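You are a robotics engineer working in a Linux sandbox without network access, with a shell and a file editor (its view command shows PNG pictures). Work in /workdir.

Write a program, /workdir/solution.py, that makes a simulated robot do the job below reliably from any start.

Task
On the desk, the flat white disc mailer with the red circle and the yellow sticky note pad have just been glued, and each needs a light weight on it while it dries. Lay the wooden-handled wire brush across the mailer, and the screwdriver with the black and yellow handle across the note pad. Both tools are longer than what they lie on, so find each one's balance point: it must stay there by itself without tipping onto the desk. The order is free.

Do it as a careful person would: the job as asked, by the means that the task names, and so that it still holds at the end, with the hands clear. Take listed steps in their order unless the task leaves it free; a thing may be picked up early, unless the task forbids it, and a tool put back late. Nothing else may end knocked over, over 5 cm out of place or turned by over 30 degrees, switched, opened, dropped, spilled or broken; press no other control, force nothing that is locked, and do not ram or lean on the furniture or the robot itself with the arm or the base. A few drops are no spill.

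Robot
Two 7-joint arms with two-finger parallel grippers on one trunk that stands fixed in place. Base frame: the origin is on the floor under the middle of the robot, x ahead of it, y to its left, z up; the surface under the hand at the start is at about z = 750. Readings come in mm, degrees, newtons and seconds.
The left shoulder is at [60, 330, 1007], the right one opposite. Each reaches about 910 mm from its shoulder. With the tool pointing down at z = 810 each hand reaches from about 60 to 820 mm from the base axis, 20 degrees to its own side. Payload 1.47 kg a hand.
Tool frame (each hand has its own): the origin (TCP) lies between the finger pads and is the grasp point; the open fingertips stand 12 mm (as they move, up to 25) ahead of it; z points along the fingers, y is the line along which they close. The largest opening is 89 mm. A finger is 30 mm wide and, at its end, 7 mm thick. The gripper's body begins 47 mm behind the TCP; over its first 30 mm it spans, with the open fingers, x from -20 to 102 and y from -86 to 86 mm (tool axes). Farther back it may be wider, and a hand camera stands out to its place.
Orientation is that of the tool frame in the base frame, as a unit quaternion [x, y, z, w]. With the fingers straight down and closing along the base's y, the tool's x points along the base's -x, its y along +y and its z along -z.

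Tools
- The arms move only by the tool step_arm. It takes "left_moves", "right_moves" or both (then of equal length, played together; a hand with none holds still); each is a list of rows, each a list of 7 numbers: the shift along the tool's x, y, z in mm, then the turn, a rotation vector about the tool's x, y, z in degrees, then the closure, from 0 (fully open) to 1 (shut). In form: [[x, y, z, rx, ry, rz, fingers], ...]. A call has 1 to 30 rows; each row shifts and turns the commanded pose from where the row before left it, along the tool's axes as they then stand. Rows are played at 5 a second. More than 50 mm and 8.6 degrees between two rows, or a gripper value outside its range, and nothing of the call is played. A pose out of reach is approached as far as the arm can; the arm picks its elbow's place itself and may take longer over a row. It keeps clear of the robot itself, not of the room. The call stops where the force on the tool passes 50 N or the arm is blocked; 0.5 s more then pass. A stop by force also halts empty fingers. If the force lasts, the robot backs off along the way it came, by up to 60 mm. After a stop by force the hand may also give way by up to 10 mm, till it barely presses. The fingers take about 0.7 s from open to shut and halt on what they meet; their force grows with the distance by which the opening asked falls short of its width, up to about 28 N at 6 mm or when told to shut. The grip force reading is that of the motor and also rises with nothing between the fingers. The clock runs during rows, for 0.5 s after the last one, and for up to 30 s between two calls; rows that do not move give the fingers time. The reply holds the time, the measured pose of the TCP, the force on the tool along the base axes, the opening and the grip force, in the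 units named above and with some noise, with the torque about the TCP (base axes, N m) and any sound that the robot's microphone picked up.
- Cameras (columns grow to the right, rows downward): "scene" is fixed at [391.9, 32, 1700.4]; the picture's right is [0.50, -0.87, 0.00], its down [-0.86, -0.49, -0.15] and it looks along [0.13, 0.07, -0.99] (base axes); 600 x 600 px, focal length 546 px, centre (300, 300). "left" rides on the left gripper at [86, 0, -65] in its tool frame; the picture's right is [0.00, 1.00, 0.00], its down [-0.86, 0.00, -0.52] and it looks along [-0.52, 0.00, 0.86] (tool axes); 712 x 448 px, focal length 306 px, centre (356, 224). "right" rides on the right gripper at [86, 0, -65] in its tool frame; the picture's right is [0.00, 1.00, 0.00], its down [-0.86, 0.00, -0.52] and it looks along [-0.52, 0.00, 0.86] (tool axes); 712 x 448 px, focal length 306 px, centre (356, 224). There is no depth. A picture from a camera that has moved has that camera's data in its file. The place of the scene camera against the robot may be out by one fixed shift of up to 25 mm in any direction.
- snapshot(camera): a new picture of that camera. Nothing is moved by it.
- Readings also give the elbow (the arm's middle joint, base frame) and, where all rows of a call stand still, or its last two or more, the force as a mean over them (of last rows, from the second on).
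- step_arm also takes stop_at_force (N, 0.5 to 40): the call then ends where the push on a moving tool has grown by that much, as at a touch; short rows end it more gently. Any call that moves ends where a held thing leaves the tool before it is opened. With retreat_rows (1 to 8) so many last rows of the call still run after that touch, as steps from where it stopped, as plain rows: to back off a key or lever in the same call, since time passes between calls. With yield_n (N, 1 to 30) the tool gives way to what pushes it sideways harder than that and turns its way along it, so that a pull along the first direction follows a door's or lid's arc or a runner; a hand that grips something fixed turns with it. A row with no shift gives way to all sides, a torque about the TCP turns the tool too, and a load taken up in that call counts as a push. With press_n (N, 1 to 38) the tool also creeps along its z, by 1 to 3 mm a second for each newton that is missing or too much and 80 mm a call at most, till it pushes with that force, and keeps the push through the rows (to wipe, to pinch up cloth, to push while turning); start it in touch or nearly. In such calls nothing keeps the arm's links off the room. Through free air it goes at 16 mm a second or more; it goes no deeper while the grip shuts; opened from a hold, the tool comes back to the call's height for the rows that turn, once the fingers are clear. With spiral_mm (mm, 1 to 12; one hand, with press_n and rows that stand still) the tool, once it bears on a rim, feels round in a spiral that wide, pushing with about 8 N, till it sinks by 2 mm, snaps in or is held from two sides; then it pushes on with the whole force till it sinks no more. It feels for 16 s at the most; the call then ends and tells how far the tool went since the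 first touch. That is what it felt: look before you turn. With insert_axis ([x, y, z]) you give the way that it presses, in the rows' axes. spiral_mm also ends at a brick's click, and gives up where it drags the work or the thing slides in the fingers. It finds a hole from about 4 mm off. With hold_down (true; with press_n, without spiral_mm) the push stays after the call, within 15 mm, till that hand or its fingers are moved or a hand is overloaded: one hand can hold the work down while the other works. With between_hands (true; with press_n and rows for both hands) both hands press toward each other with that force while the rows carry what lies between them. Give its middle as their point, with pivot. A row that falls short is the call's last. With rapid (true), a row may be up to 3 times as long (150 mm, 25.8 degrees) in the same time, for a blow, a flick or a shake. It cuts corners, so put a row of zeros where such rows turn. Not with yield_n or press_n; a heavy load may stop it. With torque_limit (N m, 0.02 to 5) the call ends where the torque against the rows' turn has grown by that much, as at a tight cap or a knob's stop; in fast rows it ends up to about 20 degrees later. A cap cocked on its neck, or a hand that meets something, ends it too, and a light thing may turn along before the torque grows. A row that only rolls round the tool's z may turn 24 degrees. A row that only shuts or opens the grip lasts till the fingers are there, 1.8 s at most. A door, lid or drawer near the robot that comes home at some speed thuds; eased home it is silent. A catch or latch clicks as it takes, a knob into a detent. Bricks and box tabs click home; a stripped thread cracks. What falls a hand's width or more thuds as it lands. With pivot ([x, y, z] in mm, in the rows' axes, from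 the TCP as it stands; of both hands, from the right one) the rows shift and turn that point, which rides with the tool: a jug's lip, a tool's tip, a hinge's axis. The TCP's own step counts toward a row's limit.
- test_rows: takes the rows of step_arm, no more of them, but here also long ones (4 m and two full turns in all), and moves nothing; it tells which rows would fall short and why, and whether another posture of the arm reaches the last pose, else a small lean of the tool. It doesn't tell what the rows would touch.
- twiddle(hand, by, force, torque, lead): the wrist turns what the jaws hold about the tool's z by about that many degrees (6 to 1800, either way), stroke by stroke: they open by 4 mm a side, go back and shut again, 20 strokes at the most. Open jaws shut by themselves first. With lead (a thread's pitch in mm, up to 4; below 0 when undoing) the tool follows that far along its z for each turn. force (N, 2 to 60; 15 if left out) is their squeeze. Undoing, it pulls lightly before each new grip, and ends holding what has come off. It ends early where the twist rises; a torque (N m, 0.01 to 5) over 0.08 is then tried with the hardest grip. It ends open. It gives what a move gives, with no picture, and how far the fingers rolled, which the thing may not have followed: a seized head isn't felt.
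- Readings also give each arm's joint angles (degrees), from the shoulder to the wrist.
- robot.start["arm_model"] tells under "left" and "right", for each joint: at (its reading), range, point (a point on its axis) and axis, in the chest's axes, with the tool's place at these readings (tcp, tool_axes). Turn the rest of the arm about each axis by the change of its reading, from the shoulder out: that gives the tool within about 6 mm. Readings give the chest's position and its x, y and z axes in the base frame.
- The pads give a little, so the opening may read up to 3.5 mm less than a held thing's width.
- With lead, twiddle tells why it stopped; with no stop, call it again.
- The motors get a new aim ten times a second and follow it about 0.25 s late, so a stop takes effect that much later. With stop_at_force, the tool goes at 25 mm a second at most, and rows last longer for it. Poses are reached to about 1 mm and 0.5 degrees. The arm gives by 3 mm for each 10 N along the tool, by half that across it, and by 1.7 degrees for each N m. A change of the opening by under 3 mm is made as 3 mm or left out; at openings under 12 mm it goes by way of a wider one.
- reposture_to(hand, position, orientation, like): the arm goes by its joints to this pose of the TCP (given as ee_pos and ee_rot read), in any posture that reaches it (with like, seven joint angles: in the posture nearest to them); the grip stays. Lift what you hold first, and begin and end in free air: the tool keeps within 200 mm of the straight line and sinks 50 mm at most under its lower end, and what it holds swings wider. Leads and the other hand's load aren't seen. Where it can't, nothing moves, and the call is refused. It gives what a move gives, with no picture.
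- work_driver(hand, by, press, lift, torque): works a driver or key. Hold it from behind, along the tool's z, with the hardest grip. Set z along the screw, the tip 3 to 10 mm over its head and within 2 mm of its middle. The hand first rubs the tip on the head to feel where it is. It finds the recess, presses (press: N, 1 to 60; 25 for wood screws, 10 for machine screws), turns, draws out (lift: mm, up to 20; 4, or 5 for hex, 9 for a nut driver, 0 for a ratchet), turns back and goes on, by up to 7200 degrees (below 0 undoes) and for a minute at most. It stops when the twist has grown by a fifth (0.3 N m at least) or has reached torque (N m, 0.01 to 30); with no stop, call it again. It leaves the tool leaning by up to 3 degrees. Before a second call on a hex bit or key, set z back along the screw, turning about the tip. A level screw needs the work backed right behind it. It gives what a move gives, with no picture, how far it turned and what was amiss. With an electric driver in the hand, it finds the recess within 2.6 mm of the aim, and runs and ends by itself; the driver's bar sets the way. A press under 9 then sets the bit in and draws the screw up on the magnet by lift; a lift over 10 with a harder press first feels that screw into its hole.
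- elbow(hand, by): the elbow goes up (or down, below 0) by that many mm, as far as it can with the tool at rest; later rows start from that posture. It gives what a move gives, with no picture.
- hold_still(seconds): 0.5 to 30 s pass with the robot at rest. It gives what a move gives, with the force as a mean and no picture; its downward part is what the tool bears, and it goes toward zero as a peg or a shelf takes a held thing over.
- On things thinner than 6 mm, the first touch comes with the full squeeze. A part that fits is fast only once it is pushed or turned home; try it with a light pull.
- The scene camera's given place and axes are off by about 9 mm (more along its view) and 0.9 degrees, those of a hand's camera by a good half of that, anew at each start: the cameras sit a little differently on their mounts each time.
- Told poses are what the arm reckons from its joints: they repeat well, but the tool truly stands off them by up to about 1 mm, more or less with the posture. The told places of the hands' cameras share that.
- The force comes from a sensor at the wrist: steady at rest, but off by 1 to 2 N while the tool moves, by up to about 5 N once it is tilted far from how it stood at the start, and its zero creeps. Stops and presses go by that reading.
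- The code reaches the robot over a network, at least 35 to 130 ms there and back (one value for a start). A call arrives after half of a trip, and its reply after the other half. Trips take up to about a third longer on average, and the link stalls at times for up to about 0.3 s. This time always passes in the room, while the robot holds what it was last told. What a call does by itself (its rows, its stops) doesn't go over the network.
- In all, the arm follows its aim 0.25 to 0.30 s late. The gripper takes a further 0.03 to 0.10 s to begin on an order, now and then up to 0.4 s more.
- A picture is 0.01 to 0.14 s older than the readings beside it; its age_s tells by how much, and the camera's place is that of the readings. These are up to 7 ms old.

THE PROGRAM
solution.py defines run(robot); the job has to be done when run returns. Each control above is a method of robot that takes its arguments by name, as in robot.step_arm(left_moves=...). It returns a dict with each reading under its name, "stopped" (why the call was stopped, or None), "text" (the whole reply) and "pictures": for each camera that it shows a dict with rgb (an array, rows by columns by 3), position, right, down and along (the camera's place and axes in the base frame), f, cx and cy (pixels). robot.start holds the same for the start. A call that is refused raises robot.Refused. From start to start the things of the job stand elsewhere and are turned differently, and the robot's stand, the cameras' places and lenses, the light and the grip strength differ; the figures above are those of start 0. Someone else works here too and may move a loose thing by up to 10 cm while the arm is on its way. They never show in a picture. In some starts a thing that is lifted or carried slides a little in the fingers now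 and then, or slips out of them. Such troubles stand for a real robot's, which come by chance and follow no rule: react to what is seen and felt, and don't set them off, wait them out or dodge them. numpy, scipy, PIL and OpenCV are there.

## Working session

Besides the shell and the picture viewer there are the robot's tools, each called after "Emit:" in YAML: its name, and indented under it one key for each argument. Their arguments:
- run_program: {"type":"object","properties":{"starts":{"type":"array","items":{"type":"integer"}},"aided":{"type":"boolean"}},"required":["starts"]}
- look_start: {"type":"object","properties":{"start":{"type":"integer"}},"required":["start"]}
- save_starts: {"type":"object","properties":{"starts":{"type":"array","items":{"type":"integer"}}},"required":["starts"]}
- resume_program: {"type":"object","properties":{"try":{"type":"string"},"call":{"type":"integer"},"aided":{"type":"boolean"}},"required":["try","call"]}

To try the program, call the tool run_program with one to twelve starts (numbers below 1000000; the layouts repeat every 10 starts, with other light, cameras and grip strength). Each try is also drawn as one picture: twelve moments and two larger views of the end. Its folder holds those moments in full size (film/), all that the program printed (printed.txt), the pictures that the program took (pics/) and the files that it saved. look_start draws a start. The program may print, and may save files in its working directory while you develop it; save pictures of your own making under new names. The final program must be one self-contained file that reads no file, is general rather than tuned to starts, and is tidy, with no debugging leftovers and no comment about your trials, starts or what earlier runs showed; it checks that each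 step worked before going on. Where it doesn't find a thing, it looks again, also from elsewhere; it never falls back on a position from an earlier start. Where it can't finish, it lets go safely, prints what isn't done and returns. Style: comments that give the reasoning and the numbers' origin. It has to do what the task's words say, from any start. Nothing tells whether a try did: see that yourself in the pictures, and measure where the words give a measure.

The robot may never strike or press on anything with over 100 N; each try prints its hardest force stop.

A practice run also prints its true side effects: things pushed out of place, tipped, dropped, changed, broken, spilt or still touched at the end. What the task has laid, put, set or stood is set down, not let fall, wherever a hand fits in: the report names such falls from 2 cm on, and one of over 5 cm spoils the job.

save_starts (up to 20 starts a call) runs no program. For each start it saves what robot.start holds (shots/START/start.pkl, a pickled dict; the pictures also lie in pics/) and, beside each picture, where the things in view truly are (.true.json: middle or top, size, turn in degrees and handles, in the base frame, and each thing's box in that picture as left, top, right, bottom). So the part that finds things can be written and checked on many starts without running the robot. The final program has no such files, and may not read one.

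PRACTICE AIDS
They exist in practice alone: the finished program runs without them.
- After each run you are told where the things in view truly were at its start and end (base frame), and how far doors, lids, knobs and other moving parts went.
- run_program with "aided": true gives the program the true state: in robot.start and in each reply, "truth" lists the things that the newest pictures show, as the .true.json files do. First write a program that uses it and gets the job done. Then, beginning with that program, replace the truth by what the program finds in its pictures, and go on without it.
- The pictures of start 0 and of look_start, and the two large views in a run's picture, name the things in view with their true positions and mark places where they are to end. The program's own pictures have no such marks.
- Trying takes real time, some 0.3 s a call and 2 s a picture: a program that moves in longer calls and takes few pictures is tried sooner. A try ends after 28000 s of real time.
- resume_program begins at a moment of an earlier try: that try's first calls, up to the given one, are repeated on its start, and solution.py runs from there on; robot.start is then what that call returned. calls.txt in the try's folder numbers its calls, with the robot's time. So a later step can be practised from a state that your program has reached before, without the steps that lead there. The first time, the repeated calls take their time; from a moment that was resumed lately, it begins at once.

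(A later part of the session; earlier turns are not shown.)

```bash
cd /workdir; sed -n 800,1200p dev/main.py; cat dev/wrap.py; cat dev/build.sh
```

```text
            self.set_down(DESK + GRIP_HEIGHT)

    def look(self):
        picture = self.robot.snapshot(camera=self.hand)["pictures"][self.hand]
        position, rotation = self.frame()
        view = View(picture, rotation @ self.mount_error)
        view.hide(finger_parts(position, rotation, self.read("grip_width")))
        return view

    def measure_mount(self):
        """The camera sits some 5 mm off its told place. Find the shift that puts the fingers'
        outlines where the picture shows them."""
        view, (position, rotation) = self.look(), self.frame()
        axes = rot_y(45)  # rows: two across the line of sight to the fingertips, one along it
        best = 0.4  # fingers against a plain ground fit with 0.5 or more
        for guess in product((-8, 0, 8), (-8, 0, 8), [0]):
            error = guess @ axes
            for reach, span in ((4, 3), (1.5, 1.5), (0.5, 1.2)):
                fingers = finger_parts(position - rotation @ error, rotation, self.read("grip_width"))
                points, normals, _ = outline(view, fingers, 1.5)
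                steps = grid(reach, reach, 3 * reach) @ axes
                pixels = view.project(points - (steps @ rotation.T)[:, None])
                fits = np.tanh(5 * view.contrast(pixels, span * normals)).mean(1)
                error = error + steps[fits.argmax()]
            if fits.max() > best:
                best, self.mount_error = fits.max(), error


# ---------------------------------------------------------------------------------------------
# The job

LOOK_LEAN = 20  # turns the slanted hand camera to look nearly straight down
GOES = 18       # in all: a slippery tool may be lost several times in a row


class Worker:
    def __init__(self, robot):
        self.robot = robot
        self.arms = {hand: Arm(robot, hand) for hand in SIDES}
        self.known = {}                 # by name, where each thing was last seen
        self.scene_error = np.zeros(3)  # how far the scene camera is off its told place
        self.curl_lead = 0.0            # by how much the pad's known curl has fitted best so far

    def others(self, *things):
        names = [thing.shape.name for thing in things]
        return [thing for name, thing in self.known.items() if name not in names]

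    def use(self, hand):
        """That arm, with the other one out of its way."""
        for arm in self.arms.values():
            if arm.hand != hand:
                arm.park()
        return self.arms[hand]

    def on_desk(self, thing, margin):
        """Whether the thing's weight is that far inside the desk's edges, as far as they are known."""
        if MIXER.name not in self.known or thing.shape is MIXER:
            return True
        x, y, _ = self.known[MIXER.name].local(thing.balance_point())
        return x > DESK_FRONT + margin and y < DESK_LEFT - margin

    def plausible(self, thing):
        """Rule out patches of floor, and the mailer's corners, which pass for an overexposed pad:
        the real one's middle can't come closer to the mailer's than 113 mm."""
        mailer = self.known.get(MAILER.name)
        if thing.shape is PAD and mailer and np.linalg.norm(thing.position - mailer.position) < 90:
            return False
        return self.on_desk(thing, -10)

    def spot(self, view, shape, hint=None):
        """Find the thing in the view and note where it is."""
        thing = find(view, shape, hint, self.plausible)
        if thing is None:
            return None
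        if shape is PAD:
            thing = replace(turned_like(thing, self.known.get(PAD.name, thing)), score=thing.score)
        if shape in BASES:
            # A tool lies on its base or on the desk: slide it along the line of sight to that height.
            base = self.known.get(BASES[shape].name)
            floor = DESK + (base.shape.top if base and is_over(thing, base) else 0)
            sight = thing.position - view.position
            place = thing.position + sight * (floor - thing.position[2]) / sight[2]
            thing = refine(view, replace(thing, position=place))
        self.known[shape.name] = thing
        return thing

    def scene(self):
        for arm in self.arms.values():
            arm.park()
        return View(self.robot.snapshot(camera="scene")["pictures"]["scene"], self.scene_error)

    def survey(self):
        """Look over the desk; tell which tools are seen on their bases. Each thing that is found
        is blanked out, so that it neither spoils the fit of its base nor passes for another."""
        view, seen = self.scene(), {}
        for shape in (SCREWDRIVER, BRUSH, MAILER, PAD):
            seen[shape] = self.spot(view, shape)
            if seen[shape]:
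                view.hide(part for part in seen[shape].parts() if part.colour)
        return [tool for tool, base in BASES.items()
                if seen[tool] and seen[base] and is_over(seen[tool], seen[base])]

    def look_down(self, place, hand=None, turn=None):
        arm = self.use(hand or ("left" if place[1] > 0 else "right"))
        turn = heading(arm.hand, place) if turn is None else turn
        arm.rise()
        arm.move(within_reach(arm.hand, Pose(place, turn, LOOK_LEAN).at_height(CLEAR_HEIGHT)))
        return arm.look()

    def inspect(self, shape, hand=None, turn=None):
        """Find the thing with a hand camera: where it was last seen, else all over the desk."""
        hint = self.known.get(shape.name)
        thing = hint and self.spot(self.look_down(hint.at(shape.middle), hand, turn), shape, hint)
        for y, x in product((-380, -130, 100), (400, 640)):
            if not thing:
                hint = self.spot(self.look_down(np.array([x, y, DESK])), shape)
                thing = hint and self.spot(self.look_down(hint.at(shape.middle)), shape, hint)
        if not thing:
            self.known.pop(shape.name, None)
            raise Trouble(f"the {shape.name} is nowhere to be seen")
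        return thing

    def take_bearings(self):
        """Set the cameras right: the hands' by their fingers, the scene's by the mixer."""
        for arm in self.arms.values():
            arm.prepare()
        rough = self.spot(self.scene(), MIXER)
        exact = self.inspect(MIXER, turn=0)
        if rough and np.linalg.norm(exact.position - rough.position) < 70:
            self.scene_error = exact.position - rough.position

    def find_curl(self, arm, pad):
        """Which of the pad's sides is curled shows only from close by and at a slant. Look from
        one side after another till one answer fits clearly best."""
        options, totals = twins(pad), np.array([self.curl_lead, 0, 0, 0])
        obstacles = obstacles_of(self.others(pad))
        for aside in (0, 70, -70):
            turn = heading(arm.hand, pad.position) + aside
            pose = Pose(pad.position + rot_z(turn) @ (35, 0, 85), turn, 0)
            while crowding(pose, OPEN, obstacles):
                pose = pose.shifted(20 * UP)
            arm.move(within_reach(arm.hand, pose))
            view = arm.look()
            view.hide(self.known[SCREWDRIVER.name].parts())
            pad = self.spot(view, PAD, pad)
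            if pad is None:
                raise Trouble("the note pad is no longer where it was")
            options = [refine(view, twin) for twin in twins(pad)]
            totals += [option.score for option in options]
            if np.diff(np.sort(totals))[-1] > 0.06:
                break
        self.curl_lead = min(np.diff(np.sort(totals))[-1], 0.05)  # a clear look can still overrule it
        self.known[PAD.name] = options[totals.argmax()]
        return self.known[PAD.name]

    def reach_for(self, shape, base):
        """Hover over the tool till two looks agree on its place. Tell how to grip it, where it is
        and where to lay it."""
        tool, agreed = self.known[shape.name], False
        for _ in range(6):
            grasp, place = choose(tool, base, self.others(tool, base))
            arm, hover = self.use(grasp.hand), grasp.pose(tool).shifted(HOVER * UP)
            if np.linalg.norm((arm.pose().position - hover.position)[:2]) > 150:
                arm.rise()
                arm.move(within_reach(arm.hand, hover.at_height(CLEAR_HEIGHT)))
            arm.opening = grasp.width + SLACK
            arm.move(hover, pace=25)
            if agreed:
                return grasp, tool, place
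            seen = self.spot(arm.look(), shape, tool) or self.inspect(shape, arm.hand, hover.turn)
            tool, agreed = seen, same_place(seen, tool) and seen.shape.grips == tool.shape.grips
        raise Trouble(f"the {shape.name} is seen in another place at every look")

    def take_hold(self, grasp, tool):
        """Come down round the tool and grip it; tell the grasp as it came out."""
        arm = self.arms[grasp.hand]
        short = arm.lower(grasp.pose(tool), pace=5)
        if short > 8:  # higher, the pads would miss the screwdriver's widest part
            raise Trouble(f"the fingers met something on the way down to the {tool.shape.name}")
        if arm.readings["stopped"]:  # a finger stands on a base, and reaches 2 mm farther as it shuts
            grasp = grasp._replace(height=grasp.height + short + 3)
            arm.move(grasp.pose(tool))
        arm.grip(0)
        if abs(arm.read("grip_width") - grasp.width) > 5:
            raise Trouble(f"the fingers did not close on the {tool.shape.name} as planned")
        return grasp

    def carry(self, grasp, tool, goal, watch):
        """Take the held tool to above the goal, and return the view from there. A tool that has
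        slid down would shove light things along unfelt, so near them it is looked at after each
        step, and raised by as much as it sags."""
        arm, rim, obstacles = self.arms[grasp.hand], footprint(tool.shape), obstacles_of(self.others(tool))
        legs, height = route(tool, goal, grasp.x, obstacles)

        def in_the_open(stop):
            return all(obstacle.top > height or obstacle.gap(stop.at(rim)) > BERTH for obstacle in obstacles)

        stops = [stop for leg in legs for stop, after in zip(leg, leg[1:] + [None])
                 if after is None or not in_the_open(after)]
        for stop in [tool] + stops:
            lifted = replace(stop, position=np.array([*stop.position[:2], height + watch.sag]))
            arm.move(grasp.pose(lifted), pace=7 if stop is tool else 14)
            self.known[tool.shape.name] = stop
            view = arm.look()
            watch.update(view)
            # Past a drop of 14 the pads hold only its top edge. A lesser slide calls for a new grip
            # only in the open: put down half on a base, the brush would topple.
            if (abs(arm.read("grip_width") - grasp.width) > 5 or watch.drop > 14
                    or watch.sag > (6 if in_the_open(stop) else 30)):
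                raise Trouble(f"the {tool.shape.name} slid in the fingers")
            if height + watch.sag > lifted.position[2] + 2:
                arm.move(grasp.pose(lifted).at_height(height + watch.sag + grasp.height), pace=7)
        view.hide(lifted.parts())
        return view

    def bring(self, grasp, tool, place, base):
        """Carry the tool to its place, following the base if that shows plainly elsewhere, and set
        it down. That the base doesn't show means nothing, since the tool may hide it."""
        arm = self.arms[grasp.hand]
        watch = SlideWatch(arm.look(), tool, grasp.x)
        for _ in range(3):
            view = self.carry(grasp, tool, place, watch)
            seen = is_over(place, base) and find(view, base.shape, base, self.plausible)
            if not seen or seen.score < max(PLAIN, 1.5 * refine(view, base).score):
                break
            tool, place = place, replace(place, position=place.position + seen.position - base.position)
            base = self.known[base.shape.name] = seen
        arm.set_down(place.position[2] + grasp.height)

    def verify(self, shape, hand=None, turn=None):
        """Look whether the tool lies on its base by itself."""
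        tool, base = self.known[shape.name], self.known[BASES[shape].name]
        view = self.look_down(tool.at(shape.middle), hand, turn)
        tool = self.spot(view, shape, tool)
        if tool:
            view.hide(tool.parts())
        base = self.spot(view, base.shape, base)
        if not (tool and base and lies_well(tool, base)):
            raise Trouble(f"the {shape.name} is not seen to lie well")

    def lay(self, shape):
        """One go at laying one tool."""
        tool, base = (self.known.get(each.name) or self.inspect(each) for each in (shape, BASES[shape]))
        grasp, _ = choose(tool, base, self.others(tool, base))
        base = self.inspect(base.shape, grasp.hand)
        if base.shape is PAD:
            base = self.find_curl(self.use(grasp.hand), base)
        if not lies_well(self.inspect(shape, grasp.hand, grasp.pose(tool).turn), base):
            grasp, tool, place = self.reach_for(shape, base)
            self.bring(self.take_hold(grasp, tool), tool, place, base)
        self.verify(shape, grasp.hand, grasp.pose(self.known[shape.name]).turn)

    def attempt(self, step, *arguments):
        """Tell whether the step worked; if not, say why and get the hands free."""
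        try:
            step(*arguments)
            return True
        except Trouble as trouble:
            print(f"Setback: {trouble}.")
            for arm in self.arms.values():
                arm.get_free()
            return False

    def review(self, undone):
        """Survey the desk. A laid tool that doesn't show on its base gets a closer look, and
        counts as undone again if that fails too."""
        shown = self.survey()
        undone += [tool for tool in BASES if tool not in undone + shown and not self.attempt(self.verify, tool)]

    def work(self):
        """Lay the tools; tell which are left undone. They take turns after three goes, as one may
        be in the other's way."""
        undone = list(BASES)
        self.attempt(self.take_bearings)
        self.attempt(self.review, undone)
        for go in range(GOES):
            tool = undone[go // 3 % len(undone)]
            if self.attempt(self.lay, tool):
                undone.remove(tool)
            self.attempt(self.review, undone)
            if not undone:
                break
        for arm in self.arms.values():
            self.attempt(arm.park)
        return undone


def run(robot):
    undone = Worker(robot).work()
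    for tool, base in BASES.items():
        print(f"{'Not done' if tool in undone else 'Done'}: the {tool.name} across the {base.name}.")


# ======================= development logging =======================
import pickle as _pk, time as _tm, sys as _sys
_LOG=open('log.txt','w'); _T={}; _SHOTS=[]
_N={'screwdriver':'flat screwdriver','note pad':'sticky note pad','wire brush':'wire brush','disc mailer':'disc mailer'}
def _log(*a): print(*a,file=_LOG); _LOG.flush()
def _fmt(t):
    if t is None: return 'None'
    s=f'{t.shape.name}{"*" if t.shape in FALLEN_BRUSHES else ""} {t.position.round(1)} {t.yaw:.1f} s={t.score:.2f}'
    u=_T.get(_N.get(t.shape.name))
    if u: s+=f' ERR {((t.position-u["centre"])@rot_z(u["yaw"]))[:2].round(1)} {wrap(t.yaw-u["yaw"]):.1f} tilt {u["tilt"]}'
    return s
class _Proxy:
    def __init__(s,r): s.r=r; s.start=r.start; s.Refused=r.Refused; s.last=r.start; s.note(r.start)
    def note(s,rep):
        if 'left_ee_pos' in rep: s.last=rep
        t=rep.get('truth') or []
        for x in (t['things'] if isinstance(t,dict) else t):
            o=_T.get(x['name'])
            if o and x['name'] in _N.values() and (np.linalg.norm(np.subtract(o['centre'],x['centre']))>2.5 or o['tilt']!=x['tilt']):
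                hs=[h for h in SIDES if s.last[h+'_grip_width']<36]; rel=''
                if hs: rel=' inhand '+str(((np.array(x['centre'])-s.last[hs[0]+'_ee_pos'])@Rotation.from_quat(s.last[hs[0]+'_ee_rot']).as_matrix()).round(1))
                _log('# TRUTH',x['name'],o['centre'],o['yaw'],'->',x['centre'],x['yaw'],'tilt',x['tilt'],rel)
            _T[x['name']]=x
    def __getattr__(s,n):
        def call(**k):
            rep=getattr(s.r,n)(**k); s.note(rep); f=_sys._getframe(1); st=[]
            while f and f.f_code.co_name not in('work','run'): st.append(f.f_code.co_name); f=f.f_back
            tag='/'.join(x for x in st[::-1] if x not in('lay','play','attempt','g','review','<genexpr>','<listcomp>'))
            if n=='snapshot':
                _log('  snap',len(_SHOTS),k['camera'],tag)
                _SHOTS.append(dict(tag=tag,cam=k['camera'],pic=rep['pictures'][k['camera']],truth=dict(_T),state={a:v for a,v in s.last.items() if a.startswith(('left','right'))}))
            else:
                h=k.get('hand') or ('left' if 'left_moves' in k else 'right'); r=rep
                _log('   ',r['t'],h[0],tag,r[h+'_ee_pos'],'F',r[h+'_wrist_force'],'w',r[h+'_grip_width'],np.round(r[h+'_joint angles']).astype(int).tolist(),(r['stopped'] or '')[:110])
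            return rep
        return call
def _spy(owner,name,fmt):
    f=getattr(owner,name) if owner else globals()[name]
    def g(*a,**k):
        t=_tm.process_time(); r=f(*a,**k); _log('#',name,fmt(r,*a),f'({_tm.process_time()-t:.1f}s)'); return r
    setattr(owner,name,g) if owner else globals().__setitem__(name,g)
_spy(None,'find',lambda r,v,s,*a:_fmt(r) if r else s.name+' None')
_spy(None,'choose',lambda r,*a:f'{tuple(r[0])} -> {r[1].position.round()} {wrap(r[1].yaw):.0f}'+(f' slant {slant_on_pad(r[1],a[1]):.0f}' if a[1].shape is PAD else ''))
_spy(Worker,'find_curl',lambda r,*a:_fmt(r))
_spy(SlideWatch,'update',lambda r,w,v:f'{w.sag:.1f} {w.drop:.0f}')
_spy(None,'lies_well',lambda r,t,b:f'{r} {b.local(t.balance_point()).round(1)}')
_spy(Arm,'measure_mount',lambda r,a:f'{a.hand} {a.mount_error.round(1)}')
_run=run
def run(robot):
    try: _run(_Proxy(robot))
    finally: _pk.dump(_SHOTS,open('shots.pkl','wb'))
cat /workdir/dev/main.py /workdir/dev/wrap.py $1 > /workdir/solution.py
```

```bash
cd /workdir; sh dev/build.sh; tail -3 solution.py
```

```text
def run(robot):
    try: _run(_Proxy(robot))
    finally: _pk.dump(_SHOTS,open('shots.pkl','wb'))
```

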